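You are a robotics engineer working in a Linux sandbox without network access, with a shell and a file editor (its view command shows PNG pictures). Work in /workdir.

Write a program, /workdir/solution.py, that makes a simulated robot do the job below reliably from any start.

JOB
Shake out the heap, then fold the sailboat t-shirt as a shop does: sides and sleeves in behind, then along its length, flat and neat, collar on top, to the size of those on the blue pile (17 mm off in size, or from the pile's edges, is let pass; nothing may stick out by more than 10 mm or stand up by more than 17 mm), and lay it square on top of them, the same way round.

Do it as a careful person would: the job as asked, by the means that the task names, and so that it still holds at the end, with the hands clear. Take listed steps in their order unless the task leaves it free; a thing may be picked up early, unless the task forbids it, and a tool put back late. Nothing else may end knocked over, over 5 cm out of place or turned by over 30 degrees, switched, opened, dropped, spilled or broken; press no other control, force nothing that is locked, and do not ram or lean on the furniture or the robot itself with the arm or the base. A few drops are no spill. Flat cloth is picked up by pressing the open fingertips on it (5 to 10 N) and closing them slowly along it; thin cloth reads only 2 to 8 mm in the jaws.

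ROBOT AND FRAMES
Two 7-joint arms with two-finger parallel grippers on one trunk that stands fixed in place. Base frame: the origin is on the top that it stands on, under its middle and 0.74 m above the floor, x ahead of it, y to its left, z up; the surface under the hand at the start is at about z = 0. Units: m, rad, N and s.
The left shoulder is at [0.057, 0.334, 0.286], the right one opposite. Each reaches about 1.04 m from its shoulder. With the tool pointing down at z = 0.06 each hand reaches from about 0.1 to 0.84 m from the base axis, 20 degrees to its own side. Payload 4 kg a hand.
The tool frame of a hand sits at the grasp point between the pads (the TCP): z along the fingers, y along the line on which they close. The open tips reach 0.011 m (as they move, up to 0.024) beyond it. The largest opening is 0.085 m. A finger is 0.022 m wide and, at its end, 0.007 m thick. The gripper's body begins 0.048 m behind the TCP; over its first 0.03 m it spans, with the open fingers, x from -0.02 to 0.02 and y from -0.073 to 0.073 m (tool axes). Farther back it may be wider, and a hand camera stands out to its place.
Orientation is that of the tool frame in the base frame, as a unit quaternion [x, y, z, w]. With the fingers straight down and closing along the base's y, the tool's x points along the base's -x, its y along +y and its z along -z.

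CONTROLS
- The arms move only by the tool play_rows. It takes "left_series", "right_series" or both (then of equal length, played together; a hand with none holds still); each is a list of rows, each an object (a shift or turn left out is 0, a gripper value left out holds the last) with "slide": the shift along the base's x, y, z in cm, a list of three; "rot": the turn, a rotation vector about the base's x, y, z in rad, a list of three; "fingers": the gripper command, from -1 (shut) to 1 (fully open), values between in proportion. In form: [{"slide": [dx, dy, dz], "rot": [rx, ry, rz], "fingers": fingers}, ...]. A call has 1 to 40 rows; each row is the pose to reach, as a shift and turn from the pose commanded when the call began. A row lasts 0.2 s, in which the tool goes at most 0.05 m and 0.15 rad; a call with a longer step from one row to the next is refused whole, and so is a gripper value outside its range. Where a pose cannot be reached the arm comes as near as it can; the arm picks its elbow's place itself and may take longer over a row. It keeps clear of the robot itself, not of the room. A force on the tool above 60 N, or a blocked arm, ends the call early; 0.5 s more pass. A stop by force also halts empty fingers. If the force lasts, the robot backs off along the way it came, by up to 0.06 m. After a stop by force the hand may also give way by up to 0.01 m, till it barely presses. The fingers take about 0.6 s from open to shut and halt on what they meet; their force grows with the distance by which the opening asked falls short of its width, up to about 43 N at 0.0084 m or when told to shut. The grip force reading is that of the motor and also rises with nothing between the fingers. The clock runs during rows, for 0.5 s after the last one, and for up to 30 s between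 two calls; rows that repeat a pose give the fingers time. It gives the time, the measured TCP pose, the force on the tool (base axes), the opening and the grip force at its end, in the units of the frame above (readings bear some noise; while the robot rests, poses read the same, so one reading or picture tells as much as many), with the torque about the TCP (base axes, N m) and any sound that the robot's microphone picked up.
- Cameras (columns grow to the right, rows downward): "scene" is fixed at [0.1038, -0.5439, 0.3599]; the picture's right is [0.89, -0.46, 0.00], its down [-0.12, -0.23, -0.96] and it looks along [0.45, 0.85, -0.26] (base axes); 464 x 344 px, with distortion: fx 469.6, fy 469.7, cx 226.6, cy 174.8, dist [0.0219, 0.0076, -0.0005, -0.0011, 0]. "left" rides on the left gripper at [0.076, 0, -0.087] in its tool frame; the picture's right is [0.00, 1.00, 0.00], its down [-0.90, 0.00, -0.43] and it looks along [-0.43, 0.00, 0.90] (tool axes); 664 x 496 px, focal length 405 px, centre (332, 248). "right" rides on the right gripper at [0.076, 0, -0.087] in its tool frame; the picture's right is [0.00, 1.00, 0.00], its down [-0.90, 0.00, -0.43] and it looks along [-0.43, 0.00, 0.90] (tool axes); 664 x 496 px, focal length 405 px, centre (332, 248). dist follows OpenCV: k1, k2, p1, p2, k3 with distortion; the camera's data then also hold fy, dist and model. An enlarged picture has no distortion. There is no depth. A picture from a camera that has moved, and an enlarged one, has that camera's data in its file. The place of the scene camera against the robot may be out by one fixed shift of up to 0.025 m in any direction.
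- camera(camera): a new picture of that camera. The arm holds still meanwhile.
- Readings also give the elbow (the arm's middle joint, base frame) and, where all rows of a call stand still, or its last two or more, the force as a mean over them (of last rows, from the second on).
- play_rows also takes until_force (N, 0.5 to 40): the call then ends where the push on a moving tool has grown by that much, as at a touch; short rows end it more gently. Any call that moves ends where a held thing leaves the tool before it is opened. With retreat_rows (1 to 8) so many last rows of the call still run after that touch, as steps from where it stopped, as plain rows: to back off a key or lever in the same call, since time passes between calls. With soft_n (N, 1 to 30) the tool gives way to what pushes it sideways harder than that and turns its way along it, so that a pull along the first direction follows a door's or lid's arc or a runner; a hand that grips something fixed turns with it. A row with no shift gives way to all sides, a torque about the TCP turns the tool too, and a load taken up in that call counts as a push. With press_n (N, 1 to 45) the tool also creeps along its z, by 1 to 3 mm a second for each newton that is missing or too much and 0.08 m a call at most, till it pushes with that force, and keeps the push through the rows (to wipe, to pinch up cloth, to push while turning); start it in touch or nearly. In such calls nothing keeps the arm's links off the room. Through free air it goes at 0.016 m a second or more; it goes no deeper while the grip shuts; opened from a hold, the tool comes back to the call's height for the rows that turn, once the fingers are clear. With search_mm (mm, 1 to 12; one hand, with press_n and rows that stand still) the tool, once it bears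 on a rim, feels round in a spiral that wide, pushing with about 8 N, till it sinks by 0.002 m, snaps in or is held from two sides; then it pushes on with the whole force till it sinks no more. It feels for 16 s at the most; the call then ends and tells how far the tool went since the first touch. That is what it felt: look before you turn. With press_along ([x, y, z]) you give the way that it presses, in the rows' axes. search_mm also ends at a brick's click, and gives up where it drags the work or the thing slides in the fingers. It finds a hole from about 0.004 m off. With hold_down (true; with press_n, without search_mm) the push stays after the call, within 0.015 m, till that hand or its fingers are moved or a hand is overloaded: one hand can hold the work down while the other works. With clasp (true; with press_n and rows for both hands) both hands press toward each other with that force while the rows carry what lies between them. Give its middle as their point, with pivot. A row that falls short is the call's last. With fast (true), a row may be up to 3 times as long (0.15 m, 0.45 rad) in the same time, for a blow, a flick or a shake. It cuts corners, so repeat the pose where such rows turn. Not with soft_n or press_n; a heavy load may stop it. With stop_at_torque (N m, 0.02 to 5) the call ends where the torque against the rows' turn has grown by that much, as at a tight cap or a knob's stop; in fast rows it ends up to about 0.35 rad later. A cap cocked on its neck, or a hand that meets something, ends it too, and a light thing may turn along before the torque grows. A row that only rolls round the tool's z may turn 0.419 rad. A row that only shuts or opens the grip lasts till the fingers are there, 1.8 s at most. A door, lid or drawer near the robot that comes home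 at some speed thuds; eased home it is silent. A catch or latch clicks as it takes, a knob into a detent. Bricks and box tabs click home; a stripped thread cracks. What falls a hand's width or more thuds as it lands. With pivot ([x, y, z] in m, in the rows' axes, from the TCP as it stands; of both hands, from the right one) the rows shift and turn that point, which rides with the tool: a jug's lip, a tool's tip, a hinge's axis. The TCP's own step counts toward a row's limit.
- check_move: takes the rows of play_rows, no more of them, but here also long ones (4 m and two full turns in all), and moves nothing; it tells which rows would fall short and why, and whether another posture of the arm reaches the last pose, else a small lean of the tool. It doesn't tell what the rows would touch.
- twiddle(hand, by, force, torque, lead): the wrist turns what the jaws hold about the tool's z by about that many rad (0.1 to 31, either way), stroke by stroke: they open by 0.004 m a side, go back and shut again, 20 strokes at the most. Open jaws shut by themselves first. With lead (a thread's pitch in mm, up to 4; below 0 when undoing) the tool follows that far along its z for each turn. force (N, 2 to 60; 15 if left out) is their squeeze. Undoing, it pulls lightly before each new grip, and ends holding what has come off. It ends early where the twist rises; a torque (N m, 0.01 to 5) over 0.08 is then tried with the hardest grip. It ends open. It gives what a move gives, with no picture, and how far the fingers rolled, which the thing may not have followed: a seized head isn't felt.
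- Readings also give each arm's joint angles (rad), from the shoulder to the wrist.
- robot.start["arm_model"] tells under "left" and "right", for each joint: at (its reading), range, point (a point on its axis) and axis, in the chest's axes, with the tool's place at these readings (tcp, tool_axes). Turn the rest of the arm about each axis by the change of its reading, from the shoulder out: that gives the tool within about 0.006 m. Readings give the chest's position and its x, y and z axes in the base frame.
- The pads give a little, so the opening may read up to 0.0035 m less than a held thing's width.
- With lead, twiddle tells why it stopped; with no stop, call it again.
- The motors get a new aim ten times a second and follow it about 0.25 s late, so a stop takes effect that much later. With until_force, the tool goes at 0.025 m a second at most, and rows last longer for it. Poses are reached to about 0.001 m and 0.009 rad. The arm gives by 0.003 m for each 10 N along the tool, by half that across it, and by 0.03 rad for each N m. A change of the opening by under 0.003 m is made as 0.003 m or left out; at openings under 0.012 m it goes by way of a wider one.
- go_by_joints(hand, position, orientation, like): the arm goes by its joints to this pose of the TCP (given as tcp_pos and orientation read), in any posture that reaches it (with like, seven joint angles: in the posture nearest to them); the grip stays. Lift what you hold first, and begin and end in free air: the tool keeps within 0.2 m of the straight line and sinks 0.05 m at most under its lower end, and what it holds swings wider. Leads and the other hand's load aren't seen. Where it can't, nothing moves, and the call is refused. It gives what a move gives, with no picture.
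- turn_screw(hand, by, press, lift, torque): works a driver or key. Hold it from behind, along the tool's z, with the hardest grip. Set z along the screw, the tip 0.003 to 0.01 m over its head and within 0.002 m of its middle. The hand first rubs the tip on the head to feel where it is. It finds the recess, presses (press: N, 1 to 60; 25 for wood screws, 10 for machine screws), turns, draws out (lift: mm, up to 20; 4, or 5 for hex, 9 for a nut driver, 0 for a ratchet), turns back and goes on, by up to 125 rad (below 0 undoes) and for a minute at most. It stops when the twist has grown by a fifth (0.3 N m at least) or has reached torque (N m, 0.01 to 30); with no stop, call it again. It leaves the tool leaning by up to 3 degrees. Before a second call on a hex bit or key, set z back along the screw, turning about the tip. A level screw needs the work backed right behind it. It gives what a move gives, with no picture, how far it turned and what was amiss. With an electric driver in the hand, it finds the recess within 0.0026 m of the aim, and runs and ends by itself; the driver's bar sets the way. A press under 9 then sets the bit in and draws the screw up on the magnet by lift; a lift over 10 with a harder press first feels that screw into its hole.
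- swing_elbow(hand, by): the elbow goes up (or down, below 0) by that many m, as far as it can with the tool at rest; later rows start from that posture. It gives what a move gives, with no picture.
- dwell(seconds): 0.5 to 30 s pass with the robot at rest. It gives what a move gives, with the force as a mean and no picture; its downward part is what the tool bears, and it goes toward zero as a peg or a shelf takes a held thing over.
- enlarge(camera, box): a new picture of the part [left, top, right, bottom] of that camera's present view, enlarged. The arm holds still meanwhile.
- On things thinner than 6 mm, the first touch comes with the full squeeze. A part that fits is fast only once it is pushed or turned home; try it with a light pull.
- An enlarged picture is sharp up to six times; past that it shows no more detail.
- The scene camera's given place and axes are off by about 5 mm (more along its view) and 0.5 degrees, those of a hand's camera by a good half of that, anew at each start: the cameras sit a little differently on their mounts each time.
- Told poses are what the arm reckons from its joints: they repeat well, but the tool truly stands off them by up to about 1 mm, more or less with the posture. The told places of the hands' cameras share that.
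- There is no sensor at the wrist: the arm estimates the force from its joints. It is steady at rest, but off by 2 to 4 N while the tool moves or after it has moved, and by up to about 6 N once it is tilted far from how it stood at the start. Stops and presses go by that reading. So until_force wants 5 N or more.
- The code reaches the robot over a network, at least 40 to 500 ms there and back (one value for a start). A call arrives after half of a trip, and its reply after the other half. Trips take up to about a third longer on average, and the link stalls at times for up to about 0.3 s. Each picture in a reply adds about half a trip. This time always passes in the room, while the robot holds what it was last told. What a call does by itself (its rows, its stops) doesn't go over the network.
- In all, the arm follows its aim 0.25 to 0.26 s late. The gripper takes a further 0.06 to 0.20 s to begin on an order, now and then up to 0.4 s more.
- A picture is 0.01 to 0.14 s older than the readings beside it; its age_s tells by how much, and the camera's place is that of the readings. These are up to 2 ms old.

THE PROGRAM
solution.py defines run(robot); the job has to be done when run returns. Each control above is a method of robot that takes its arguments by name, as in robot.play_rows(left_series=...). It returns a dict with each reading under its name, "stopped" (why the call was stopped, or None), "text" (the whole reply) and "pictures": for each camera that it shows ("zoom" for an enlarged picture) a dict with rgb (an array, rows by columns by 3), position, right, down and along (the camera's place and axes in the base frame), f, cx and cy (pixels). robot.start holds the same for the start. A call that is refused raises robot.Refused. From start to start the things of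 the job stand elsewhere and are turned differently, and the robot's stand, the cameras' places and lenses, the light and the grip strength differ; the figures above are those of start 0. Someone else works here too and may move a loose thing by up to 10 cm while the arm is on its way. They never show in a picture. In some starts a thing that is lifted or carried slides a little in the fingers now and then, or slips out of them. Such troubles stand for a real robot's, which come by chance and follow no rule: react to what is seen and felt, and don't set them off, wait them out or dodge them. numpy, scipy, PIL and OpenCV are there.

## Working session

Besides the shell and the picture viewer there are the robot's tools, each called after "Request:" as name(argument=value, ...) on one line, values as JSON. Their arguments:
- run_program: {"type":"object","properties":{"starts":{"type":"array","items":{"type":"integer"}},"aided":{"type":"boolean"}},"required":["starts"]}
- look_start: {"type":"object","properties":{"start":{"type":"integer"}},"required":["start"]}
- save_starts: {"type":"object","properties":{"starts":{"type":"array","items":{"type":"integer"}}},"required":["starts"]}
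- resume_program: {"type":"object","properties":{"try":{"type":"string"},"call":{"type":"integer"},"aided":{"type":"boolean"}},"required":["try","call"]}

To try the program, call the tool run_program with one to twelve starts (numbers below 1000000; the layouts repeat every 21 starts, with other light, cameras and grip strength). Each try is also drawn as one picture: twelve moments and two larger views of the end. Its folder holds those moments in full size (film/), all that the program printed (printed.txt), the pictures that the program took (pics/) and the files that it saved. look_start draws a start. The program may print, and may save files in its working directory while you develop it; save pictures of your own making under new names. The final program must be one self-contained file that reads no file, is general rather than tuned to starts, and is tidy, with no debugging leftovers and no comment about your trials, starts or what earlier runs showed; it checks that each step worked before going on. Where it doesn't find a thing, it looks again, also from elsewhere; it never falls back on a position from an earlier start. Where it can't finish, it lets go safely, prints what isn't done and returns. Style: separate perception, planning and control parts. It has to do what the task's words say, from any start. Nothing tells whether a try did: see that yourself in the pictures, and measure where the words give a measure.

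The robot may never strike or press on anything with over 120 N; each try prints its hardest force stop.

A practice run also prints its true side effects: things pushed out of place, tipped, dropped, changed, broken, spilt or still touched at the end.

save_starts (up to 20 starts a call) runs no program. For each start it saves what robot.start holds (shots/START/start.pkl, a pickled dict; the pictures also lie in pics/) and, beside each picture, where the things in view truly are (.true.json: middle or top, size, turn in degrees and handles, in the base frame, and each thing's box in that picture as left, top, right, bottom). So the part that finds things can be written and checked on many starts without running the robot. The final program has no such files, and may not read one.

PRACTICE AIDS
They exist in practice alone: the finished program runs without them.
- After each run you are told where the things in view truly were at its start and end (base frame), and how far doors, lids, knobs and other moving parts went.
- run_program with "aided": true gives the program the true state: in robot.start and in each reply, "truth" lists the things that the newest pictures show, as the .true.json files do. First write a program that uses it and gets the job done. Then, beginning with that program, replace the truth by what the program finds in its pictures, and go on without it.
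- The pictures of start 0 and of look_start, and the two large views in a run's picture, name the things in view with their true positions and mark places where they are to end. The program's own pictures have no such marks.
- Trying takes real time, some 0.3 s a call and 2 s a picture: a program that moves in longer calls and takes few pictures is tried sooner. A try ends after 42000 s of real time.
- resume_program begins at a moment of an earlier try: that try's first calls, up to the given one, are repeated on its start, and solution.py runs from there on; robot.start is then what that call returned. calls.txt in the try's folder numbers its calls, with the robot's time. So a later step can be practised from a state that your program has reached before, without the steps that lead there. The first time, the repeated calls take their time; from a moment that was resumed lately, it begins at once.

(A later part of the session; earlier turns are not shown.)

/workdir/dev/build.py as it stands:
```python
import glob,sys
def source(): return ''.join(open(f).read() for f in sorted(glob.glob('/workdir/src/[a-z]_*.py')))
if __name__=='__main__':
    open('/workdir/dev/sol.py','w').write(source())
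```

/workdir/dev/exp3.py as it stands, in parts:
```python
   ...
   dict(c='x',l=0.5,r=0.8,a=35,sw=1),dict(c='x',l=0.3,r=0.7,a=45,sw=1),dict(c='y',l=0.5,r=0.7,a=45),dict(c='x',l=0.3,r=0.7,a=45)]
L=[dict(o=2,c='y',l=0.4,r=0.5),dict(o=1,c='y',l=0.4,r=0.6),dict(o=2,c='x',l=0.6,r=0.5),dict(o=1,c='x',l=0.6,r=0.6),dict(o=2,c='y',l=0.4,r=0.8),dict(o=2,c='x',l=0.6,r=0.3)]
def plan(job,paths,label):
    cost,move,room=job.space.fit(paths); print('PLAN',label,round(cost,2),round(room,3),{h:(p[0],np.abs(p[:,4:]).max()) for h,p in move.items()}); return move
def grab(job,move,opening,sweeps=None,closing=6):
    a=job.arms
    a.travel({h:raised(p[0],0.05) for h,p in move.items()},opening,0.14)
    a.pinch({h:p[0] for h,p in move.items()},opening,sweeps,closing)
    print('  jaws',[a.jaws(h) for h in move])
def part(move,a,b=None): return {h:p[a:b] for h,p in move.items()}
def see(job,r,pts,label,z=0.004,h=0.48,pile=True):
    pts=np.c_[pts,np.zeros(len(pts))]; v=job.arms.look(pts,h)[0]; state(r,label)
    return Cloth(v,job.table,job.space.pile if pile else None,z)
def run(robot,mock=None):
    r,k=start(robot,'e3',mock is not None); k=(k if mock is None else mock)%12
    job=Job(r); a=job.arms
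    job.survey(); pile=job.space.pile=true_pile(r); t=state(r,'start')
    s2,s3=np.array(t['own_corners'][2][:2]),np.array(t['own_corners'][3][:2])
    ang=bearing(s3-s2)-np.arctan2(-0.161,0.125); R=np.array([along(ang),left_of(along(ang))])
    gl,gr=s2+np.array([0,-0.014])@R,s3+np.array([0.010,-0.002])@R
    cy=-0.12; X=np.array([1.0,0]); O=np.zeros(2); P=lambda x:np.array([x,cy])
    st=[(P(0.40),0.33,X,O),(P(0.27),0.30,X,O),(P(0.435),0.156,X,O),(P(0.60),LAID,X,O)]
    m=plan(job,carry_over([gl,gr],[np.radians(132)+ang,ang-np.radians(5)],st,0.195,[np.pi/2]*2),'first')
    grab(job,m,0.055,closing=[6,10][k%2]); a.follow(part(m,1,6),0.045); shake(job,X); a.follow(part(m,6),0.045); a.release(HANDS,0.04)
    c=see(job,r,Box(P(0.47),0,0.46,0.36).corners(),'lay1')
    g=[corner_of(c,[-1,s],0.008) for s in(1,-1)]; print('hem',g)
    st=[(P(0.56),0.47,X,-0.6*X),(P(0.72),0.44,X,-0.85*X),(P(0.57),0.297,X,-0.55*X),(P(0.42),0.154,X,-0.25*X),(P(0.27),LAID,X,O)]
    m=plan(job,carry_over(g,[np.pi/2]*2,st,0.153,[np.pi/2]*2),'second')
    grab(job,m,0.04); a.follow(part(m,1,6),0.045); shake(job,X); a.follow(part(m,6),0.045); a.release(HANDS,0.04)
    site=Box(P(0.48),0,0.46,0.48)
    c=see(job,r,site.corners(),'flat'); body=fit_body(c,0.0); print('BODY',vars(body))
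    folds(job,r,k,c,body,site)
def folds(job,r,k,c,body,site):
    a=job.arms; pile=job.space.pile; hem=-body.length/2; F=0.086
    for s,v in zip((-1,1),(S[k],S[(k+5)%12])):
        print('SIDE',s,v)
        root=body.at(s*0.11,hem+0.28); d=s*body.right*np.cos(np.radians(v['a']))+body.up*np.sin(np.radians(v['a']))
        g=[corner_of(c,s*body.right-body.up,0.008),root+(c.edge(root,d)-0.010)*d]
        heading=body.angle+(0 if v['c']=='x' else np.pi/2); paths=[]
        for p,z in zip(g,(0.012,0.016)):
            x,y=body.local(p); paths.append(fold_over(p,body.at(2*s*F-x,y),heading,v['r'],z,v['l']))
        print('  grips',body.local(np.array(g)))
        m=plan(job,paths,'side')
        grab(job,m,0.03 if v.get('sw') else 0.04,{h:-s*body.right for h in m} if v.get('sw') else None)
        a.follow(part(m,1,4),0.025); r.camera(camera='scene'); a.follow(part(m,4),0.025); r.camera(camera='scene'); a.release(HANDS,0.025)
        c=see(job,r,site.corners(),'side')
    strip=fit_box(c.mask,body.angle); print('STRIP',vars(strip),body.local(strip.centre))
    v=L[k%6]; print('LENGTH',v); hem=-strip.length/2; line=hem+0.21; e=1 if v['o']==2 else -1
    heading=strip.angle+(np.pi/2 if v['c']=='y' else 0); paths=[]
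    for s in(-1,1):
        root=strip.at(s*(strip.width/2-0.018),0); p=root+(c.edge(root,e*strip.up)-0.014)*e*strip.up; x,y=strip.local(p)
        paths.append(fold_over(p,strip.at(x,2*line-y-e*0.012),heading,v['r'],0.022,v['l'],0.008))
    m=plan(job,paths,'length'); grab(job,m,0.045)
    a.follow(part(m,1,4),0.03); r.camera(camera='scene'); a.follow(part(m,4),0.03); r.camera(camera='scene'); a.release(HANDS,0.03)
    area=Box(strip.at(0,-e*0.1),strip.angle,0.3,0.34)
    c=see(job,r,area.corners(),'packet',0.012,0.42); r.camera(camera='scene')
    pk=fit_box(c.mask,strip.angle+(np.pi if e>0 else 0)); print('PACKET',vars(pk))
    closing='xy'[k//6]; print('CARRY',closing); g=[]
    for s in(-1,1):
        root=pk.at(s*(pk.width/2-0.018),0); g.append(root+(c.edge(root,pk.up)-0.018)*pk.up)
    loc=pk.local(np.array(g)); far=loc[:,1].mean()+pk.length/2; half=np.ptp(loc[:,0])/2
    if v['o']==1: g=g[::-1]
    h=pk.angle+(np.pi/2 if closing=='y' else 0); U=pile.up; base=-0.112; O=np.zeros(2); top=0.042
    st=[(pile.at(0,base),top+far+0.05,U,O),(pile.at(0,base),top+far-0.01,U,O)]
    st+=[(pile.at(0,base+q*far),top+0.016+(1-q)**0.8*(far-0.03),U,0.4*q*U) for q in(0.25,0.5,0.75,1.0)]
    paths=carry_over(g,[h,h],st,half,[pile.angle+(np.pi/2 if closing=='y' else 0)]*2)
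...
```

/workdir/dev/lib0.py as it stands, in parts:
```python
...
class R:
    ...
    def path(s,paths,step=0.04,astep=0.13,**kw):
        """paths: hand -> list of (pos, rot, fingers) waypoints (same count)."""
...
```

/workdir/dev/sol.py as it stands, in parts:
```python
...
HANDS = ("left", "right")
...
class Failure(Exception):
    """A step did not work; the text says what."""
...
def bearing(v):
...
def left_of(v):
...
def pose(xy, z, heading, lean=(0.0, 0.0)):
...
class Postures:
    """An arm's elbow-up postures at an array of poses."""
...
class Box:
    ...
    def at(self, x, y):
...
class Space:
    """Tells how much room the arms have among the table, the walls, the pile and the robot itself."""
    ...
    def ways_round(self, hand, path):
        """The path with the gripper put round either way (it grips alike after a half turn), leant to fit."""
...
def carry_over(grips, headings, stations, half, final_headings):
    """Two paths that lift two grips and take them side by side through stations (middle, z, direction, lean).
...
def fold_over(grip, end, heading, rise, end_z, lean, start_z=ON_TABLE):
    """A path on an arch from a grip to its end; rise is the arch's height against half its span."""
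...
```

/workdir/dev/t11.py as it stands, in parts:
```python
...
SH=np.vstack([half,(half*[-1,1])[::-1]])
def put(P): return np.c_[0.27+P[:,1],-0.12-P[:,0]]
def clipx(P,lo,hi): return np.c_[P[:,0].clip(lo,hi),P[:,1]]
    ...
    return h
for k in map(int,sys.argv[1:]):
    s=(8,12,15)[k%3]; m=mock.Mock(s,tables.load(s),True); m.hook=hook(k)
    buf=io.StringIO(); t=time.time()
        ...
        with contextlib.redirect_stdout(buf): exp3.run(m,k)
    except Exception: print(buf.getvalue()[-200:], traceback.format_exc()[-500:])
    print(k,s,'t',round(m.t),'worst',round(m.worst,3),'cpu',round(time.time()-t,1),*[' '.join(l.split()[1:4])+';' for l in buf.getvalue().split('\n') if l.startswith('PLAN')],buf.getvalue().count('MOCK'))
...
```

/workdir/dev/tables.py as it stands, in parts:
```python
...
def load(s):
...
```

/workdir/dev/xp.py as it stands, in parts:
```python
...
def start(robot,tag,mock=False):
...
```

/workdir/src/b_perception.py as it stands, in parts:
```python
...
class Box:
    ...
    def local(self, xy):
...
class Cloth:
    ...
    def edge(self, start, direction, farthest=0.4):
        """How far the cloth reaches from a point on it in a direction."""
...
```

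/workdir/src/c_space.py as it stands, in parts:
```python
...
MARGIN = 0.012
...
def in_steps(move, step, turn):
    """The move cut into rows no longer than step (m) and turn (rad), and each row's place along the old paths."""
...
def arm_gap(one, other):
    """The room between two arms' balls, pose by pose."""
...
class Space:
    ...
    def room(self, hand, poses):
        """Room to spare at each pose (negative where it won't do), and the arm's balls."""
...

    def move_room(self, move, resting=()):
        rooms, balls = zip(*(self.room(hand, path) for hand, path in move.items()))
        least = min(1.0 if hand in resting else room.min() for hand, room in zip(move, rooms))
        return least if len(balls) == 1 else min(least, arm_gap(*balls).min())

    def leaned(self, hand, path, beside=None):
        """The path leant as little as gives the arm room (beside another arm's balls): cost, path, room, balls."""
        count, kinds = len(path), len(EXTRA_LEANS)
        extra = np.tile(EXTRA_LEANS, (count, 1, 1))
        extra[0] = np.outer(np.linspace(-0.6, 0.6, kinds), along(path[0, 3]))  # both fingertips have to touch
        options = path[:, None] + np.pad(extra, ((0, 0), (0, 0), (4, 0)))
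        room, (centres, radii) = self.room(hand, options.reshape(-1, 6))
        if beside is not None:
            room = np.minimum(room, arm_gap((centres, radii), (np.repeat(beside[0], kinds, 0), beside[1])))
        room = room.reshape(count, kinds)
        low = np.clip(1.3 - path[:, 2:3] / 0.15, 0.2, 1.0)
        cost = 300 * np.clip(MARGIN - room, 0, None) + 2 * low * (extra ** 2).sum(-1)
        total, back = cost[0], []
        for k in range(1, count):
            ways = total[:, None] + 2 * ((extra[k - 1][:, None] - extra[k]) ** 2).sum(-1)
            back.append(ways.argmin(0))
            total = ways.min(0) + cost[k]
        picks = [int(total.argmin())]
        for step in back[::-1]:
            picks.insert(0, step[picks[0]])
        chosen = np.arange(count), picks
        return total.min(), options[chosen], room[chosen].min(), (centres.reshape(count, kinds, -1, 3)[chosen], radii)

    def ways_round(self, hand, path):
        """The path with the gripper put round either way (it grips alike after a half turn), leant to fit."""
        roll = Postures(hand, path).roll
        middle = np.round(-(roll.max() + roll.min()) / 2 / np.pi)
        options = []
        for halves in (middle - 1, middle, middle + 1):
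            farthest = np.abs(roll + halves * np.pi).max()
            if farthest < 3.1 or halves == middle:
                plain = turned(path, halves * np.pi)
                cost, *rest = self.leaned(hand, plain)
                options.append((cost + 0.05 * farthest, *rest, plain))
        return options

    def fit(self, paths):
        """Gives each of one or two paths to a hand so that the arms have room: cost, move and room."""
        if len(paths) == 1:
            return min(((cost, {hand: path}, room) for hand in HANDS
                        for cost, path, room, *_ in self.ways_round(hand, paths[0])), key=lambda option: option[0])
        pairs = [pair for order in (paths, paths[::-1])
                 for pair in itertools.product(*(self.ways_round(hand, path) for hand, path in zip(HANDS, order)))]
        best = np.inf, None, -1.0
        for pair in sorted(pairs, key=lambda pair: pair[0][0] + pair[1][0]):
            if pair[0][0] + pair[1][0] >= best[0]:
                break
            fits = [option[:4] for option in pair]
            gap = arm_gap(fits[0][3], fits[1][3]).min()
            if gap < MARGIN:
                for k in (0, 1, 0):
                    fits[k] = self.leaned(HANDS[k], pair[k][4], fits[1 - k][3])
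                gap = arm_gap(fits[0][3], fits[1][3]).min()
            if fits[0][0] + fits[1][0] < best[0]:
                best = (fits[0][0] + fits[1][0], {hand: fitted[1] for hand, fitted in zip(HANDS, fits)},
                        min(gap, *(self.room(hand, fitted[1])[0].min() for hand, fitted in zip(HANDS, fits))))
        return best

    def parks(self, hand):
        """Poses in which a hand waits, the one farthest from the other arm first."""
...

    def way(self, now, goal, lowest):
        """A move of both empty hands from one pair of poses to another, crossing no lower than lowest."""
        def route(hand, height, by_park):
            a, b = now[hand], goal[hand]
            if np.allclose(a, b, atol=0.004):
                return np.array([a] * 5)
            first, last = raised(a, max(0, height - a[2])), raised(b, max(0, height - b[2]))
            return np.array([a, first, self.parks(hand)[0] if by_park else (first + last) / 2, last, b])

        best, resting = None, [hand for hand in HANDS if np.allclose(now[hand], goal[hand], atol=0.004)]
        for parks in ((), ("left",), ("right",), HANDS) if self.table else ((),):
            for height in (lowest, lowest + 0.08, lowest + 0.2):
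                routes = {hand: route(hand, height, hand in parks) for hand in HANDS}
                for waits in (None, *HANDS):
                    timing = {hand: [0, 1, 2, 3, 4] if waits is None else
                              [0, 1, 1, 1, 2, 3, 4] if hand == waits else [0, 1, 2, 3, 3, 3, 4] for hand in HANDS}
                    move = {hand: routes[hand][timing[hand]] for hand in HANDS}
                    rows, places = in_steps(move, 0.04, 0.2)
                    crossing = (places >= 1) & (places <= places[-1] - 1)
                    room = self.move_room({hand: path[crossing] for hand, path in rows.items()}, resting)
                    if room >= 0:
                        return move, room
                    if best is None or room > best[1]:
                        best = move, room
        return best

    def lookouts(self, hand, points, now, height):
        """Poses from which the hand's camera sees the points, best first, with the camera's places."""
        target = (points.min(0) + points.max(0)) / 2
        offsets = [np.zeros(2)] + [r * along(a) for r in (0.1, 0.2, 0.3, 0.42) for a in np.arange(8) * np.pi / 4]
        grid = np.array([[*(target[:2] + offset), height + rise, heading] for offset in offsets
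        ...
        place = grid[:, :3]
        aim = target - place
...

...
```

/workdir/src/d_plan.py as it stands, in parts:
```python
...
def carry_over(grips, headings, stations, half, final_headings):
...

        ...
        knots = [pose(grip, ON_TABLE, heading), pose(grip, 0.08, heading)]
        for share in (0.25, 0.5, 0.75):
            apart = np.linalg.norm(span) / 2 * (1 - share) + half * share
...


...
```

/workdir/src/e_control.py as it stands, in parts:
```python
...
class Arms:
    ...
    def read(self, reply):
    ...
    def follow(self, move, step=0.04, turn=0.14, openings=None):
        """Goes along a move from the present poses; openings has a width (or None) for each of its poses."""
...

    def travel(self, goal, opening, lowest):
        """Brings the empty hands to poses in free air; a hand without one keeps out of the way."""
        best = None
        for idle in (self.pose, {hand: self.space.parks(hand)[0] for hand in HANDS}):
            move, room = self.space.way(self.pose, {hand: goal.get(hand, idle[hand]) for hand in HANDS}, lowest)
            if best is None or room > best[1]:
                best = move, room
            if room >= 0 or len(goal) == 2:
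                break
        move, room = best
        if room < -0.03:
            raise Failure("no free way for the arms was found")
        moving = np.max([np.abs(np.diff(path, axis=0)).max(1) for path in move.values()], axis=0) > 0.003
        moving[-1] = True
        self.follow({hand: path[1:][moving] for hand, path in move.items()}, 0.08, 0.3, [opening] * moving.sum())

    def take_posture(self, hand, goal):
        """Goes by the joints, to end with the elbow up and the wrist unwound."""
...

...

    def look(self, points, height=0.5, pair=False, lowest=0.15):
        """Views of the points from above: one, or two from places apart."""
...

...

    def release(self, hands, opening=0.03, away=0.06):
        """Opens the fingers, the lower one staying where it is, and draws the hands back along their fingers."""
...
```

```bash
cd /workdir && python - <<'E'
p='src/c_space.py'; s=open(p).read()
a=s.index('    def way(self'); b=s.index('    def lookouts')
s=s[:a]+'''    def way(self, start, goal):
        """A list of pairs of poses by which both empty hands get from one pair to another, or None.

        Where the straight way is blocked, trees of free ways are grown from both ends until they meet.
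        """
        ends = np.array([start, goal])
        tightness = self.pair_room(ends) - 0.004

        def distance(a, b):
            return np.abs((a - b) * [1, 1, 1, 0.15, 0.25, 0.25]).max((-1, -2))

        def advance(a, b):
            rows = np.linspace(a, b, int(distance(a, b) / 0.02) + 2)
            needed = np.minimum(tightness + 0.05 * distance(rows[:, None], ends), 0.005).min(1)
            blocked = np.flatnonzero(self.pair_room(rows) < needed)
            return rows[max(blocked[0] - 2, 0)] if len(blocked) else b

        def grow(tree, target):
            branch = tree[int(np.argmin(distance(np.array([branch[-1] for branch in tree]), target)))]
            tree.append(branch + [advance(branch[-1], target)])
            return tree[-1]

        random = np.random.default_rng(0)
        trees, target = ([[start]], [[goal]]), goal
        for attempt in range(1500):
            first = grow(trees[attempt % 2], target)
            second = grow(trees[1 - attempt % 2], first[-1])
            if second[-1] is first[-1]:
                break
            target = start + random.random((2, 1)).round() * (goal - start)
            moved = random.random((2, 1)) < 0.7
            target = target + moved * random.normal(0, [0.15, 0.15, 0.12, 0.7, 0.25, 0.25], (2, 6))
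            target[:, 2] = np.maximum(target[:, 2], ends[:, :, 2].min())
        else:
            return None
        route = (first + second[-2::-1])[::-1 if attempt % 2 else 1]
        for _ in range(2):
            route = [p for a, b in zip(route, route[1:]) for p in np.linspace(a, b, 4)[:-1]] + route[-1:]
            short, k = route[:1], 0
            while k < len(route) - 1:
                k = next((n for n in range(len(route) - 1, k + 1, -1) if advance(route[k], route[n]) is route[n]), k + 1)
                short.append(route[k])
            route = short
        return route

'''+s[b:]
a=s.index('    def move_room'); b=s.index('    def leaned')
s=s[:a]+'''    def pair_room(self, pairs):
        """Room to spare with both hands at each pair of poses."""
        (left, left_balls), (right, right_balls) = (self.room(hand, pairs[:, k]) for k, hand in enumerate(HANDS))
        return np.min([left, right, arm_gap(left_balls, right_balls)], axis=0)

'''+s[b:]
open(p,'w').write(s)
p='src/e_control.py'; s=open(p).read()
a=s.index('    def travel'); b=s.index('    def take_posture')
s=s[:a]+'''    def travel(self, goal, opening, lowest):
        """Brings the empty hands to poses, crossing no lower than lowest; a hand without one keeps out of the way."""
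        choices = [[goal[hand]] if hand in goal else [self.pose[hand], *self.space.parks(hand)] for hand in HANDS]
        goals = np.array(list(itertools.product(*choices)))
        ends = np.array([[self.pose[hand] for hand in HANDS], goals[np.argmax(self.space.pair_room(goals).clip(max=0.01))]])
        clear = ends.copy()
        clear[..., 2] = np.maximum(clear[..., 2], lowest)
        route = self.space.way(*clear)
        if route is None:
            raise Failure("no free way for the arms was found")
        route = np.array([ends[0], *route, ends[1]])
        moving = np.abs(np.diff(route, axis=0)).max((1, 2)) > 0.003
        moving[-1] |= not moving.any()
        self.follow({hand: route[1:][moving, k] for k, hand in enumerate(HANDS)}, 0.08, 0.3, [opening] * moving.sum())

'''+s[b:]
s=s.replace("def look(self, points, height=0.5, pair=False, lowest=0.15)","def look(self, points, height=0.5, pair=False, lowest=0.08)")
open(p,'w').write(s)
p='dev/exp3.py'; s=open(p).read()
s=s.replace("def grab(job,move,opening,sweeps=None,closing=6):","def grab(job,move,opening,sweeps=None,closing=6,lowest=0.08):").replace("opening,0.14)","opening,lowest)").replace("closing=[6,10][k%2])","closing=[6,10][k%2],lowest=0.14)")
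s=s.replace("v=job.arms.look(pts,h)[0]","v=job.arms.look(pts,h,lowest=0.08 if pile else 0.12)[0]")
open(p,'w').write(s)
E
cd dev; python build.py; sed -i 's/traceback.format_exc()\[-500:\]/traceback.format_exc()[-200:]/; s/buf.getvalue()\[-200:\], //' t11.py; python t11.py 0 1 2 3 4 5 6 7 8 9 10 11; python t11.py 0 >/dev/null;  grep -E '^(PLAN|STRIP|PACKET|  MOCK)' /tmp/mock.txt | cut -c1-220
```

```text
0 8 t 123 worst -0.002 cpu 1.4 first 0.66 0.012; second 0.53 0.012; side 0.09 0.019; side 0.2 0.014; length 8.86 0.016; carry 1.63 0.014; 0
1 12 t 123 worst -0.014 cpu 1.3 first 0.66 0.012; second 0.53 0.012; side 0.1 0.019; side 0.1 0.015; length 1.52 0.014; carry 6.48 0.006; 1
2 15 t 128 worst -0.004 cpu 1.4 first 0.66 0.012; second 0.53 0.012; side 0.09 0.019; side 0.2 0.015; length 3.99 0.008; carry 2.18 0.013; 0
3 8 t 125 worst -0.012 cpu 1.3 first 0.66 0.012; second 0.53 0.012; side 0.3 0.014; side 0.02 0.015; length 3.4 0.014; carry 1.63 0.014; 1
4 12 t 127 worst -0.082 cpu 1.4 first 0.66 0.012; second 0.53 0.012; side 0.24 0.019; side 0.2 0.019; length 6.61 0.012; carry 5.36 0.014; 5
5 15 t 127 worst -0.005 cpu 1.4 first 0.66 0.012; second 0.53 0.012; side 0.24 0.019; side 0.2 0.015; length 4.34 0.008; carry 2.18 0.013; 0
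6 8 t 126 worst 0.001 cpu 1.3 first 0.66 0.012; second 0.53 0.012; side 0.1 0.019; side 0.2 0.019; length 8.86 0.016; carry 2.63 0.013; 0
7 12 t 130 worst -0.004 cpu 1.4 first 0.66 0.012; second 0.53 0.012; side 0.14 0.031; side 0.28 0.016; length 1.52 0.014; carry 3.86 0.01; 0
8 15 t 124 worst -0.014 cpu 1.4 first 0.66 0.012; second 0.53 0.012; side 0.1 0.019; side 0.02 0.015; length 3.99 0.008; carry 3.68 0.013; 1
9 8 t 123 worst -0.009 cpu 1.3 first 0.66 0.012; second 0.53 0.012; side 0.09 0.019; side 0.28 0.016; length 3.4 0.014; carry 2.24 0.014; 0
10 12 t 125 worst -0.024 cpu 1.4 first 0.66 0.012; second 0.53 0.012; side 0.13 0.013; side 0.57 0.012; length 6.61 0.012; carry 4.3 0.01; 2
11 15 t 123 worst -0.008 cpu 1.3 first 0.66 0.012; second 0.53 0.012; side 0.09 0.031; side 0.2 0.015; length 4.34 0.008; carry 3.68 0.013; 0
PLAN first 0.66 0.012 {'left': (array([ 0.619,  0.057,  0.004, -1.346,  0.   ,  0.   ]), np.float64(0.0)), 'right': (array([ 0.665, -0.14 ,  0.004, -0.595,  0.   ,  0.   ]), np.float64(0.4))}
PLAN second 0.53 0.012 {'left': (array([ 0.357,  0.032,  0.004, -1.571,  0.   ,  0.   ]), np.float64(0.85)), 'right': (array([ 0.357, -0.272,  0.004,  1.571,  0.   ,  0.037]), np.float64(0.7085786437626905))}
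PLAN side 0.09 0.019 {'left': (array([0.277, 0.032, 0.004, 0.   , 0.   , 0.   ]), np.float64(0.0)), 'right': (array([0.607, 0.073, 0.004, 0.   , 0.   , 0.   ]), np.float64(0.0))}
PLAN side 0.2 0.014 {'left': (array([ 0.277, -0.272,  0.004, -1.571, -0.   ,  0.112]), np.float64(0.5)), 'right': (array([ 0.637, -0.292,  0.004,  1.571,  0.   ,  0.   ]), np.float64(0.5))}
STRIP {'centre': array([ 0.488, -0.12 ]), 'angle': np.float64(1.6561161821694844e-16), 'width': np.float64(0.186), 'length': np.float64(0.43799999999999994), 'height': 0.0, 'up': array([1., 0.]), 'right': array([ 0., -1.
PLAN length 8.86 0.016 {'left': (array([ 0.682, -0.045,  0.008, -1.571, -0.   ,  0.6  ]), np.float64(0.85)), 'right': (array([ 0.682, -0.195,  0.008,  1.571,  0.   , -0.075]), np.float64(0.4))}
PACKET {'centre': array([ 0.368, -0.12 ]), 'angle': np.float64(3.141592653589793), 'width': np.float64(0.18199999999999997), 'length': np.float64(0.22600000000000003), 'height': 0.0, 'up': array([-1.,  0.]), 'right': arr
PLAN carry 1.63 0.014 {'left': (array([ 0.283, -0.047,  0.014,  0.   ,  0.   ,  0.   ]), np.float64(0.4)), 'right': (array([ 0.283, -0.193,  0.014,  0.   ,  0.075,  0.   ]), np.float64(0.4242640687119286))}
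```

```bash
cd /workdir && sed -i 's/for share in (0.25, 0.5, 0.75):/for share in np.arange(1, 7) \/ 7:/' src/d_plan.py && sed -i 's/away=0.06/away=0.025/' src/e_control.py && sed -i 's/part(m,1,6)/part(m,1,9)/g; s/part(m,6)/part(m,9)/g; s/cy=-0.12/cy=-0.135/; s/(P(0.56),0.47,X,-0.6\*X),(P(0.72),0.44,X,-0.85\*X),(P(0.57),0.297,X,-0.55\*X),(P(0.42),0.154,X,-0.25\*X),(P(0.27),LAID,X,O)/(P(0.54),0.47,X,-0.6*X),(P(0.68),0.44,X,-0.8*X),(P(0.53),0.297,X,-0.5*X),(P(0.38),0.154,X,-0.25*X),(P(0.23),LAID,X,O)/; s/site=Box(P(0.48)/site=Box(P(0.44)/' dev/exp3.py && cd dev && sed -i 's/0.27+P\[:,1\],-0.12-/0.23+P[:,1],-0.135-/' t11.py && python build.py && python t11.py 0 1 2 3 4 5 6 7 8 9 10 11; python t11.py 4 >/dev/null;  grep -E '^(PLAN|STRIP|PACKET|  MOCK)' /tmp/mock.txt | cut -c1-220
```

```text
0 8 t 125 worst -0.012 cpu 1.5 first 0.55 0.017; second 1.06 0.016; side 0.09 0.019; side 0.53 0.015; length 13.69 0.003; carry 1.87 0.012; 1
1 12 t 127 worst -0.086 cpu 1.6 first 0.55 0.017; second 1.06 0.016; side 0.24 0.017; side 0.31 0.012; length 2.54 0.007; carry 6.13 0.013; 6
2 15 t 132 worst -0.011 cpu 2.7 first 0.55 0.017; second 1.06 0.016; side 0.09 0.019; side 0.43 0.012; length 3.46 0.013; carry 3.0 0.013; 1
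3 8 t 127 worst -0.005 cpu 1.6 first 0.55 0.017; second 1.06 0.016; side 0.31 0.018; side 0.45 0.016; length 2.4 0.015; carry 1.58 0.014; 0
4 12 t 125 worst -0.077 cpu 1.5 first 0.55 0.017; second 1.06 0.016; side 0.32 0.015; side 0.4 0.012; length 8.86 0.01; carry 6.59 0.011; 9
5 15 t 132 worst -0.007 cpu 3.1 first 0.55 0.017; second 1.06 0.016; side 0.32 0.015; side 0.45 0.014; length 4.15 0.013; carry 3.0 0.013; 0
6 8 t 124 worst -0.006 cpu 1.4 first 0.55 0.017; second 1.06 0.016; side 0.1 0.019; side 0.4 0.012; length 13.69 0.003; carry 8.28 0.003; 0
7 12 t 128 worst -0.015 cpu 1.5 first 0.55 0.017; second 1.06 0.016; side 0.14 0.016; side 0.36 0.013; length 2.54 0.007; carry 4.37 0.01; 1
8 15 t 129 worst -0.01 cpu 2.5 first 0.55 0.017; second 1.06 0.016; side 0.24 0.018; side 0.44 0.012; length 3.46 0.013; carry 9.59 0.003; 1
9 8 t 125 worst -0.012 cpu 1.4 first 0.55 0.017; second 1.06 0.016; side 0.1 0.019; side 0.35 0.013; length 2.4 0.015; carry 2.36 0.011; 1
10 12 t 129 worst -0.016 cpu 1.4 first 0.55 0.017; second 1.06 0.016; side 0.24 0.013; side 2.23 0.014; length 8.86 0.01; carry 10.5 0.003; 3
11 15 t 128 worst -0.006 cpu 2.4 first 0.55 0.017; second 1.06 0.016; side 0.1 0.019; side 0.55 0.018; length 4.15 0.013; carry 9.59 0.003; 0
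PLAN first 0.55 0.017 {'left': (array([ 0.599,  0.037,  0.004, -1.015,  0.   ,  0.   ]), np.float64(0.0)), 'right': (array([ 0.705, -0.134,  0.004, -0.264,  0.   ,  0.   ]), np.float64(0.4))}
PLAN second 1.06 0.016 {'left': (array([ 0.318,  0.018,  0.004, -1.571,  0.   ,  0.   ]), np.float64(0.8)), 'right': (array([ 0.318, -0.288,  0.004,  1.571,  0.   ,  0.188]), np.float64(0.6585786437626905))}
PLAN side 0.32 0.015 {'left': (array([ 0.237,  0.018,  0.004, -0.   ,  0.   ,  0.   ]), np.float64(0.6414213562373096)), 'right': (array([ 0.597,  0.037,  0.004, -0.   ,  0.   ,  0.   ]), np.float64(0.5))}
PLAN side 0.4 0.012 {'left': (array([ 0.237, -0.288,  0.004, -0.   ,  0.15 , -0.   ]), np.float64(0.3)), 'right': (array([ 0.586, -0.322,  0.004, -0.   ,  0.   ,  0.   ]), np.float64(0.3))}
STRIP {'centre': array([ 0.448, -0.135]), 'angle': np.float64(-4.399662192846068e-17), 'width': np.float64(0.18399999999999997), 'length': np.float64(0.43799999999999994), 'height': 0.0, 'up': array([ 1., -0.]), 'right':
PLAN length 8.86 0.01 {'left': (array([ 0.643, -0.061,  0.008, -1.571, -0.   ,  0.6  ]), np.float64(0.85)), 'right': (array([ 0.643, -0.209,  0.008,  1.571, -0.   , -0.075]), np.float64(0.44999999999999996))}
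  MOCK tight -0.014 9 {'left': (array([ 0.24, -0.05,  0.09]), np.float64(0.014)), 'right': (array([ 0.24, -0.21,  0.1 ]), np.float64(0.042))}
  MOCK tight -0.016 10 {'left': (array([ 0.23, -0.05,  0.08]), np.float64(-0.016)), 'right': (array([ 0.24, -0.21,  0.08]), np.float64(0.054))}
  MOCK tight -0.012 11 {'left': (array([ 0.22, -0.06,  0.06]), np.float64(-0.012)), 'right': (array([ 0.24, -0.21,  0.06]), np.float64(0.067))}
PACKET {'centre': array([ 0.328, -0.136]), 'angle': np.float64(3.1415926535897936), 'width': np.float64(0.182), 'length': np.float64(0.22600000000000003), 'height': 0.0, 'up': array([-1., -0.]), 'right': array([-0.,  1.]
PLAN carry 6.59 0.011 {'left': (array([ 0.244, -0.209,  0.014, -3.142, -0.6  , -0.   ]), np.float64(0.85)), 'right': (array([ 0.243, -0.063,  0.014,  0.   ,  0.188,  0.   ]), np.float64(0.4242640687119286))}
  MOCK tight -0.012 8 {'left': (array([ 0.23, -0.21,  0.1 ]), np.float64(0.155)), 'right': (array([ 0.25, -0.06,  0.1 ]), np.float64(0.09))}
  MOCK tight -0.027 15 {'left': (array([0.41, 0.06, 0.24]), np.float64(0.027)), 'right': (array([0.32, 0.15, 0.25]), np.float64(0.113))}
  MOCK tight -0.059 16 {'left': (array([0.42, 0.07, 0.25]), np.float64(0.023)), 'right': (array([0.32, 0.16, 0.25]), np.float64(0.113))}
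  MOCK tight -0.077 17 {'left': (array([0.42, 0.08, 0.25]), np.float64(0.024)), 'right': (array([0.32, 0.17, 0.25]), np.float64(0.112))}
  MOCK tight -0.049 18 {'left': (array([0.43, 0.09, 0.25]), np.float64(0.029)), 'right': (array([0.32, 0.17, 0.26]), np.float64(0.112))}
  MOCK tight -0.027 19 {'left': (array([0.44, 0.1 , 0.26]), np.float64(0.037)), 'right': (array([0.33, 0.18, 0.26]), np.float64(0.112))}
```

```bash
cd /workdir && python - <<'E'
p='src/c_space.py'; s=open(p).read()
a=s.index("            fits = [option[:4] for option in pair]"); b=s.index("        return best\n",a)
s=s[:a]+'''            fits = [option[:4] for option in pair]
            if arm_gap(fits[0][3], fits[1][3]).min() < MARGIN:
                for k in (0, 1, 0):
                    fits[k] = self.leaned(HANDS[k], pair[k][4], fits[1 - k][3])
            move = {hand: fitted[1] for hand, fitted in zip(HANDS, fits)}
            rows, _ = in_steps({hand: np.vstack([path[0], path]) for hand, path in move.items()}, 0.04, 0.2)
            room = self.pair_room(np.stack([rows[hand] for hand in HANDS], 1)).min()
            cost = fits[0][0] + fits[1][0] + 600 * max(0.0, -room)
            if cost < best[0]:
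                best = cost, move, room
'''+s[b:]
open(p,'w').write(s)
p='dev/exp3.py'; s=open(p).read()
a=s.index("    closing='xy'[k//6]"); b=s.index("    a.follow(part(m,1,9),0.035)")
s=s[:a]+'''    closing='xy'[k//6]; flip=-1 if v['o']==1 else 1; best=None; sidec=k in(2,3,10,11)
    for n in ([(1,0),(-1,0)] if sidec else [(0,1)]):
        n=np.array(n,float); N=n[0]*pk.right+n[1]*pk.up; T=left_of(N); ext=(pk.length-0.03 if sidec else pk.width)/2-0.018
        mid=pk.at(0,-0.012 if sidec else 0); g=[]
        for s in(flip,-flip):
            root=mid+s*ext*T; g.append(root+(c.edge(root,N)-0.018)*N)
        loc=pk.local(np.array(g))*[flip,1]; ends=pile.at(loc[:,0],loc[:,1]); U=flip*n[0]*pile.right+n[1]*pile.up
        far=np.mean(pk.local(np.array(g))@n)+(pk.width if sidec else pk.length)/2; base=ends.mean(0)-far*U; O=np.zeros(2); top=0.042
        st=[(base,top+far+0.05,U,O),(base,top+far-0.01,U,O)]
        st+=[(base+q*far*U,top+0.016+(1-q)**0.8*(far-0.03),U,0.4*q*U) for q in(0.25,0.5,0.75,1.0)]
        off=np.pi/2 if closing=='y' else 0
        paths=carry_over(g,[bearing(N)+off]*2,st,ext,[bearing(U)+off]*2)
        for p in paths: p[0,2]=0.014
        f=job.space.fit(paths)
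        if best is None or f[0]<best[0]: best=f[0],paths,n
    print('CARRY',closing,best[2],flip)
    m=plan(job,best[1],'carry'); grab(job,m,0.05)
'''+s[b:]
open(p,'w').write(s)
E
cd dev; python build.py; sed -i 's/s=(8,12,15)\[k%3\]/s=int(sys.argv[1])/; s/sys.argv\[1:\]/sys.argv[2:]/' t11.py; python t11.py 8 0 1 2 3 4 5 6 7 8 9 10 11 | cut -d' ' -f1-8,21-;  python t11.py 15 0 1 2 3 4 5 6 7 8 9 10 11 | cut -d' ' -f1-8,21-
```

```text
0 8 t 125 worst -0.012 cpu 1.3 length 13.69 0.003; carry 1.88 0.014; 1
1 8 t 126 worst -0.001 cpu 1.4 length 2.54 0.007; carry 1.58 0.014; 0
2 8 t 131 worst -0.011 cpu 2.2 length 3.46 0.012; carry 0.44 0.009; 1
3 8 t 124 worst -0.005 cpu 1.2 length 2.4 0.015; carry 0.69 0.009; 0
4 8 t 125 worst -0.016 cpu 1.3 length 19.21 -0.017; carry 1.88 0.014; 3
5 8 t 132 worst -0.007 cpu 2.3 length 4.15 0.012; carry 1.88 0.014; 0
6 8 t 124 worst -0.006 cpu 1.3 length 13.69 0.003; carry 8.29 0.003; 0
7 8 t 128 worst -0.015 cpu 1.4 length 2.54 0.007; carry 2.38 0.011; 1
8 8 t 129 worst -0.006 cpu 2.4 length 3.46 0.012; carry 8.29 0.003; 0
9 8 t 125 worst -0.012 cpu 1.5 length 2.4 0.015; carry 2.38 0.011; 1
10 8 t 128 worst -0.016 cpu 1.5 length 19.21 -0.017; carry 1.04 0.013; 3
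11 8 t 127 worst -0.006 cpu 2.3 length 4.15 0.012; carry 1.04 0.013; 0
0 15 t 125 worst -0.012 cpu 1.4 length 13.69 0.003; carry 3.0 0.013; 1
1 15 t 125 worst -0.001 cpu 1.5 length 2.54 0.007; carry 1.85 0.012; 0
2 15 t 129 worst -0.011 cpu 2.2 length 3.46 0.012; carry 0.42 0.012; 1
3 15 t 124 worst -0.01 cpu 1.3 length 2.4 0.015; carry 0.5 0.012; 1
4 15 t 124 worst -0.016 cpu 1.4 length 19.21 -0.017; carry 3.0 0.013; 3
5 15 t 132 worst -0.007 cpu 2.5 length 4.15 0.012; carry 3.0 0.013; 0
6 15 t 124 worst -0.006 cpu 1.3 length 13.69 0.003; carry 9.59 0.003; 0
7 15 t 128 worst -0.015 cpu 1.4 length 2.54 0.007; carry 3.41 0.011; 2
8 15 t 129 worst -0.01 cpu 2.2 length 3.46 0.012; carry 9.59 0.003; 1
9 15 t 125 worst -0.011 cpu 1.3 length 2.4 0.015; carry 3.41 0.011; 1
10 15 t 127 worst -0.016 cpu 1.4 length 19.21 -0.017; carry 0.69 0.012; 3
11 15 t 126 worst -0.006 cpu 2.3 length 4.15 0.012; carry 0.69 0.012; 0
```

```bash
cd /workdir && python - <<'E'
p='dev/exp3.py'; s=open(p).read()
s=s.replace("heading=strip.angle+(np.pi/2 if v['c']=='y' else 0); paths=[]","paths=[]").replace("2*line-y-e*0.012),heading,","2*line-y-e*0.012),strip.angle-(s*1.2 if v['c']=='y' else 0),")
s=s.replace("off=np.pi/2 if closing=='y' else 0\n        paths=carry_over(g,[bearing(N)+off]*2,st,ext,[bearing(U)+off]*2)","off=np.array([1.2,-1.2])*(closing=='y')\n        paths=carry_over(g,bearing(N)+flip*off,st,ext,bearing(U)+off*flip)")
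open(p,'w').write(s)
E
cd dev; python t11.py 8 0 1 4 6 7 8 9 10 11 | cut -d' ' -f1-8,21-;  python t11.py 15 6 7 8 9 10 11 | cut -d' ' -f1-8,21-; rm -rf /tmp/var
```

```text
0 8 t 126 worst -0.021 cpu 1.4 length 21.72 -0.022; carry 1.88 0.014; 3
1 8 t 125 worst -0.001 cpu 1.4 length 1.94 0.013; carry 1.58 0.014; 0
4 8 t 125 worst -0.016 cpu 1.4 length 16.85 -0.017; carry 1.88 0.014; 2
6 8 t 125 worst -0.021 cpu 1.3 length 21.72 -0.022; carry 7.47 0.002; 2
7 8 t 127 worst -0.015 cpu 1.3 length 1.94 0.013; carry 2.31 0.014; 1
8 8 t 129 worst -0.006 cpu 2.2 length 3.46 0.012; carry 7.47 0.002; 0
9 8 t 125 worst -0.012 cpu 1.3 length 2.4 0.015; carry 2.31 0.014; 1
10 8 t 128 worst -0.016 cpu 1.3 length 16.85 -0.017; carry 0.95 0.012; 2
11 8 t 126 worst -0.006 cpu 2.4 length 4.15 0.012; carry 0.95 0.012; 0
6 15 t 125 worst -0.021 cpu 1.3 length 21.72 -0.022; carry 8.32 0.002; 2
7 15 t 127 worst -0.015 cpu 1.4 length 1.94 0.013; carry 2.99 0.012; 2
8 15 t 129 worst -0.01 cpu 2.4 length 3.46 0.012; carry 8.32 0.002; 1
9 15 t 125 worst -0.011 cpu 1.4 length 2.4 0.015; carry 2.99 0.012; 1
10 15 t 127 worst -0.016 cpu 1.5 length 16.85 -0.017; carry 0.67 0.012; 2
11 15 t 125 worst -0.006 cpu 2.4 length 4.15 0.012; carry 0.67 0.012; 0
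```

```bash
cd /workdir/dev && cat > /tmp/q.py <<'E'
import sys; sys.path.insert(0,'/workdir/dev')
from sol import *
import tables,pickle
np.set_printoptions(precision=3,suppress=True,linewidth=200)
sp=Space(); sp.table=tables.load(8)
print([ (j['range']) for j in pickle.load(open('/workdir/shots/8/start.pkl','rb'))['arm_model']['left']['joints']] if 'joints' in pickle.load(open('/workdir/shots/8/start.pkl','rb'))['arm_model']['left'] else pickle.load(open('/workdir/shots/8/start.pkl','rb'))['arm_model']['left'].keys())
p=fold_over(np.array([0.643,-0.06]),np.array([0.23,-0.06]),1.2,0.5,0.022,0.4)
for o in sp.ways_round('left',p):
    A=Postures('left',o[1]); print(o[0],o[2]); print(np.c_[o[1],A.slack,A.flex,A.roll,A.twist,sp.room('left',o[1])[0]])
E
python /tmp/q.py
```

```text
dict_keys(['at', 'range', 'point', 'axis', 'slides', 'tcp', 'tool_axes'])
0.067600419926696 0.020412889534478625
[[ 0.643 -0.06   0.004 -1.942  0.     0.     0.021  1.301 -1.352  0.     0.021]
 [ 0.615 -0.06   0.057 -1.942 -0.08   0.     0.059  1.149 -1.286  0.052  0.059]
 [ 0.54  -0.06   0.098 -1.942 -0.16   0.     0.129  0.954 -1.131  0.132  0.129]
 [ 0.436 -0.06   0.116 -1.942 -0.24   0.     0.118  0.789 -0.844  0.27   0.118]
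 [ 0.333 -0.06   0.107 -1.942 -0.32   0.     0.097  0.685 -0.419  0.474  0.097]
 [ 0.258 -0.06   0.072 -1.942 -0.4    0.     0.086  0.632  0.046  0.707  0.045]
 [ 0.23  -0.06   0.022 -1.942 -0.4    0.     0.069  0.545  0.283  0.843  0.02 ]]
```

```bash
cd /workdir && sed -i 's/if farthest < 3.1 or/if farthest < 3.7 or/' src/c_space.py && cd dev && python build.py && python t11.py 8 0 1 4 6 7 8 9 10 11 | cut -d' ' -f1-8,21-;  python t11.py 15 6 7 8 9 10 11 | cut -d' ' -f1-8,21-; grep PLAN /tmp/mock.txt | tail -2; python -c "
import pickle;print(pickle.load(open('/workdir/shots/8/start.pkl','rb'))['arm_model']['left']['range'])"
```

```text
0 8 t 125 worst -0.012 cpu 1.4 length 3.97 0.014; carry 1.88 0.014; 1
1 8 t 125 worst -0.001 cpu 1.4 length 1.94 0.013; carry 1.58 0.014; 0
4 8 t 124 worst -0.006 cpu 1.4 length 3.54 0.014; carry 1.88 0.014; 0
6 8 t 124 worst -0.006 cpu 1.5 length 3.97 0.014; carry 7.47 0.002; 0
7 8 t 127 worst -0.015 cpu 1.4 length 1.94 0.013; carry 2.31 0.014; 1
8 8 t 129 worst -0.006 cpu 2.4 length 3.46 0.012; carry 7.47 0.002; 0
9 8 t 125 worst -0.012 cpu 1.4 length 2.4 0.015; carry 2.31 0.014; 1
10 8 t 128 worst -0.012 cpu 1.5 length 3.54 0.014; carry 0.95 0.012; 1
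11 8 t 126 worst -0.006 cpu 2.5 length 4.15 0.012; carry 0.95 0.012; 0
6 15 t 123 worst -0.006 cpu 1.5 length 3.97 0.014; carry 8.32 0.002; 0
7 15 t 127 worst -0.015 cpu 1.6 length 1.94 0.013; carry 2.99 0.012; 2
8 15 t 129 worst -0.01 cpu 2.5 length 3.46 0.012; carry 8.32 0.002; 1
9 15 t 125 worst -0.011 cpu 1.5 length 2.4 0.015; carry 2.99 0.012; 1
10 15 t 127 worst -0.011 cpu 1.5 length 3.54 0.014; carry 0.67 0.012; 1
11 15 t 125 worst -0.006 cpu 2.5 length 4.15 0.012; carry 0.67 0.012; 0
PLAN length 4.15 0.012 {'left': (array([ 0.643, -0.209,  0.008, -0.   , -0.525,  0.   ]), np.float64(1.0799999999999998)), 'right': (array([ 0.643, -0.061,  0.008,  3.142,  0.   ,  0.   ]), np.float64(0.4799999999999999))}
PLAN carry 0.67 0.012 {'left': (array([ 0.42 , -0.21 ,  0.014, -0.371,  0.105, -0.041]), np.float64(0.3926508733790656)), 'right': (array([ 0.26 , -0.21 ,  0.014,  0.371,  0.105,  0.041]), np.float64(0.29448815503429926))}
[[-3.05433, 3.05433], [-2.19911, 2.19911], [-3.05433, 3.05433], [0.03491, 2.53073], [-3.05433, 3.05433], [-2.04204, 2.04204], [-3.05433, 3.05433]]
```

```bash
cd /workdir && python - <<'E'
p='src/c_space.py'; s=open(p).read()
s=s.replace("cost = fits[0][0] + fits[1][0] + 600 * max(0.0, -room)","crossed = np.max(move[\"right\"][:, 1] - move[\"left\"][:, 1])\n            cost = fits[0][0] + fits[1][0] + 600 * max(0.0, -room) + 30 * max(0.0, crossed - 0.03)")
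open(p,'w').write(s)
E
cd dev && python build.py && python t11.py 8 0 1 2 3 4 5 6 7 8 9 10 11 | cut -d' ' -f1-8,15-; grep PLAN /tmp/mock.txt | tail -2;  rm -rf /tmp/var
```

```text
0 8 t 125 worst -0.012 cpu 1.5 side 0.35 0.019; side 0.53 0.015; length 3.97 0.014; carry 1.88 0.014; 1
1 8 t 125 worst -0.001 cpu 1.4 side 0.5 0.017; side 0.9 0.012; length 1.94 0.013; carry 1.58 0.014; 0
2 8 t 131 worst -0.011 cpu 2.4 side 0.34 0.019; side 1.03 0.012; length 7.0 0.012; carry 0.44 0.009; 1
3 8 t 124 worst -0.005 cpu 1.3 side 0.57 0.018; side 0.78 0.016; length 2.4 0.015; carry 0.69 0.009; 0
4 8 t 124 worst -0.006 cpu 1.4 side 0.32 0.015; side 0.52 0.012; length 3.54 0.014; carry 1.88 0.014; 0
5 8 t 132 worst -0.007 cpu 2.5 side 0.32 0.015; side 0.56 0.013; length 7.69 0.012; carry 1.88 0.014; 0
6 8 t 124 worst -0.006 cpu 1.5 side 0.62 0.019; side 0.52 0.012; length 3.97 0.014; carry 7.47 0.002; 0
7 8 t 127 worst -0.015 cpu 1.5 side 0.66 0.016; side 0.69 0.013; length 1.94 0.013; carry 2.31 0.014; 1
8 8 t 129 worst -0.006 cpu 2.5 side 0.5 0.017; side 0.78 0.016; length 7.0 0.012; carry 7.47 0.002; 0
9 8 t 125 worst -0.012 cpu 1.4 side 0.21 0.019; side 0.68 0.013; length 2.4 0.015; carry 2.31 0.014; 1
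10 8 t 128 worst -0.012 cpu 1.5 side 0.35 0.013; side 1.36 0.012; length 3.54 0.014; carry 0.95 0.012; 1
11 8 t 126 worst -0.006 cpu 2.4 side 0.21 0.019; side 0.55 0.017; length 7.69 0.012; carry 0.95 0.012; 0
PLAN length 7.69 0.012 {'left': (array([ 0.643, -0.209,  0.008, -0.   , -0.525,  0.   ]), np.float64(1.0799999999999998)), 'right': (array([ 0.643, -0.061,  0.008,  3.142,  0.   ,  0.   ]), np.float64(0.4799999999999999))}
PLAN carry 0.95 0.012 {'left': (array([ 0.42 , -0.21 ,  0.014, -0.371,  0.105, -0.041]), np.float64(0.3999390780625565)), 'right': (array([ 0.26 , -0.21 ,  0.014,  0.371,  0.105,  0.041]), np.float64(0.19996953903127826))}
```

```bash
cd /workdir/dev && sed -i "s/dict(o=2,c='x',l=0.6,r=0.5)/dict(o=2,c='x',l=0.15,r=0.5)/; s/dict(o=2,c='x',l=0.6,r=0.3)/dict(o=2,c='x',l=0.15,r=0.3)/; s/dict(o=2,c='y',l=0.4,r=0.8)/dict(o=2,c='y',l=0.1,r=0.8)/" exp3.py && python t11.py 8 0 4 2 5 | cut -d' ' -f1-8,15-; grep PLAN /tmp/mock.txt | tail -2;  rm -rf /tmp/var; cat ../solution.py
```

```text
0 8 t 125 worst -0.012 cpu 1.3 side 0.35 0.019; side 0.53 0.015; length 3.97 0.014; carry 1.88 0.014; 1
4 8 t 124 worst -0.006 cpu 1.3 side 0.32 0.015; side 0.52 0.012; length 0.81 0.013; carry 1.88 0.014; 0
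2 8 t 125 worst -0.011 cpu 1.2 side 0.34 0.019; side 1.03 0.012; length 0.79 0.019; carry 0.44 0.009; 1
5 8 t 127 worst -0.007 cpu 1.5 side 0.32 0.015; side 0.56 0.013; length 0.79 0.02; carry 1.88 0.014; 0
PLAN length 0.79 0.02 {'left': (array([ 0.643, -0.061,  0.008, -0.   ,  0.   ,  0.   ]), np.float64(0.29142135623730947)), 'right': (array([ 0.643, -0.209,  0.008, -0.   ,  0.   ,  0.   ]), np.float64(0.282842712474619))}
PLAN carry 1.88 0.014 {'left': (array([ 0.243, -0.063,  0.014,  0.   ,  0.   ,  0.   ]), np.float64(0.4)), 'right': (array([ 0.244, -0.209,  0.014,  0.   ,  0.15 ,  0.   ]), np.float64(0.4242640687119286))}
import sys,traceback; sys.path[:0]=['/workdir/dev']
import exp3
def run(robot):
    try: exp3.run(robot)
    except Exception: print(traceback.format_exc(),flush=True)
```

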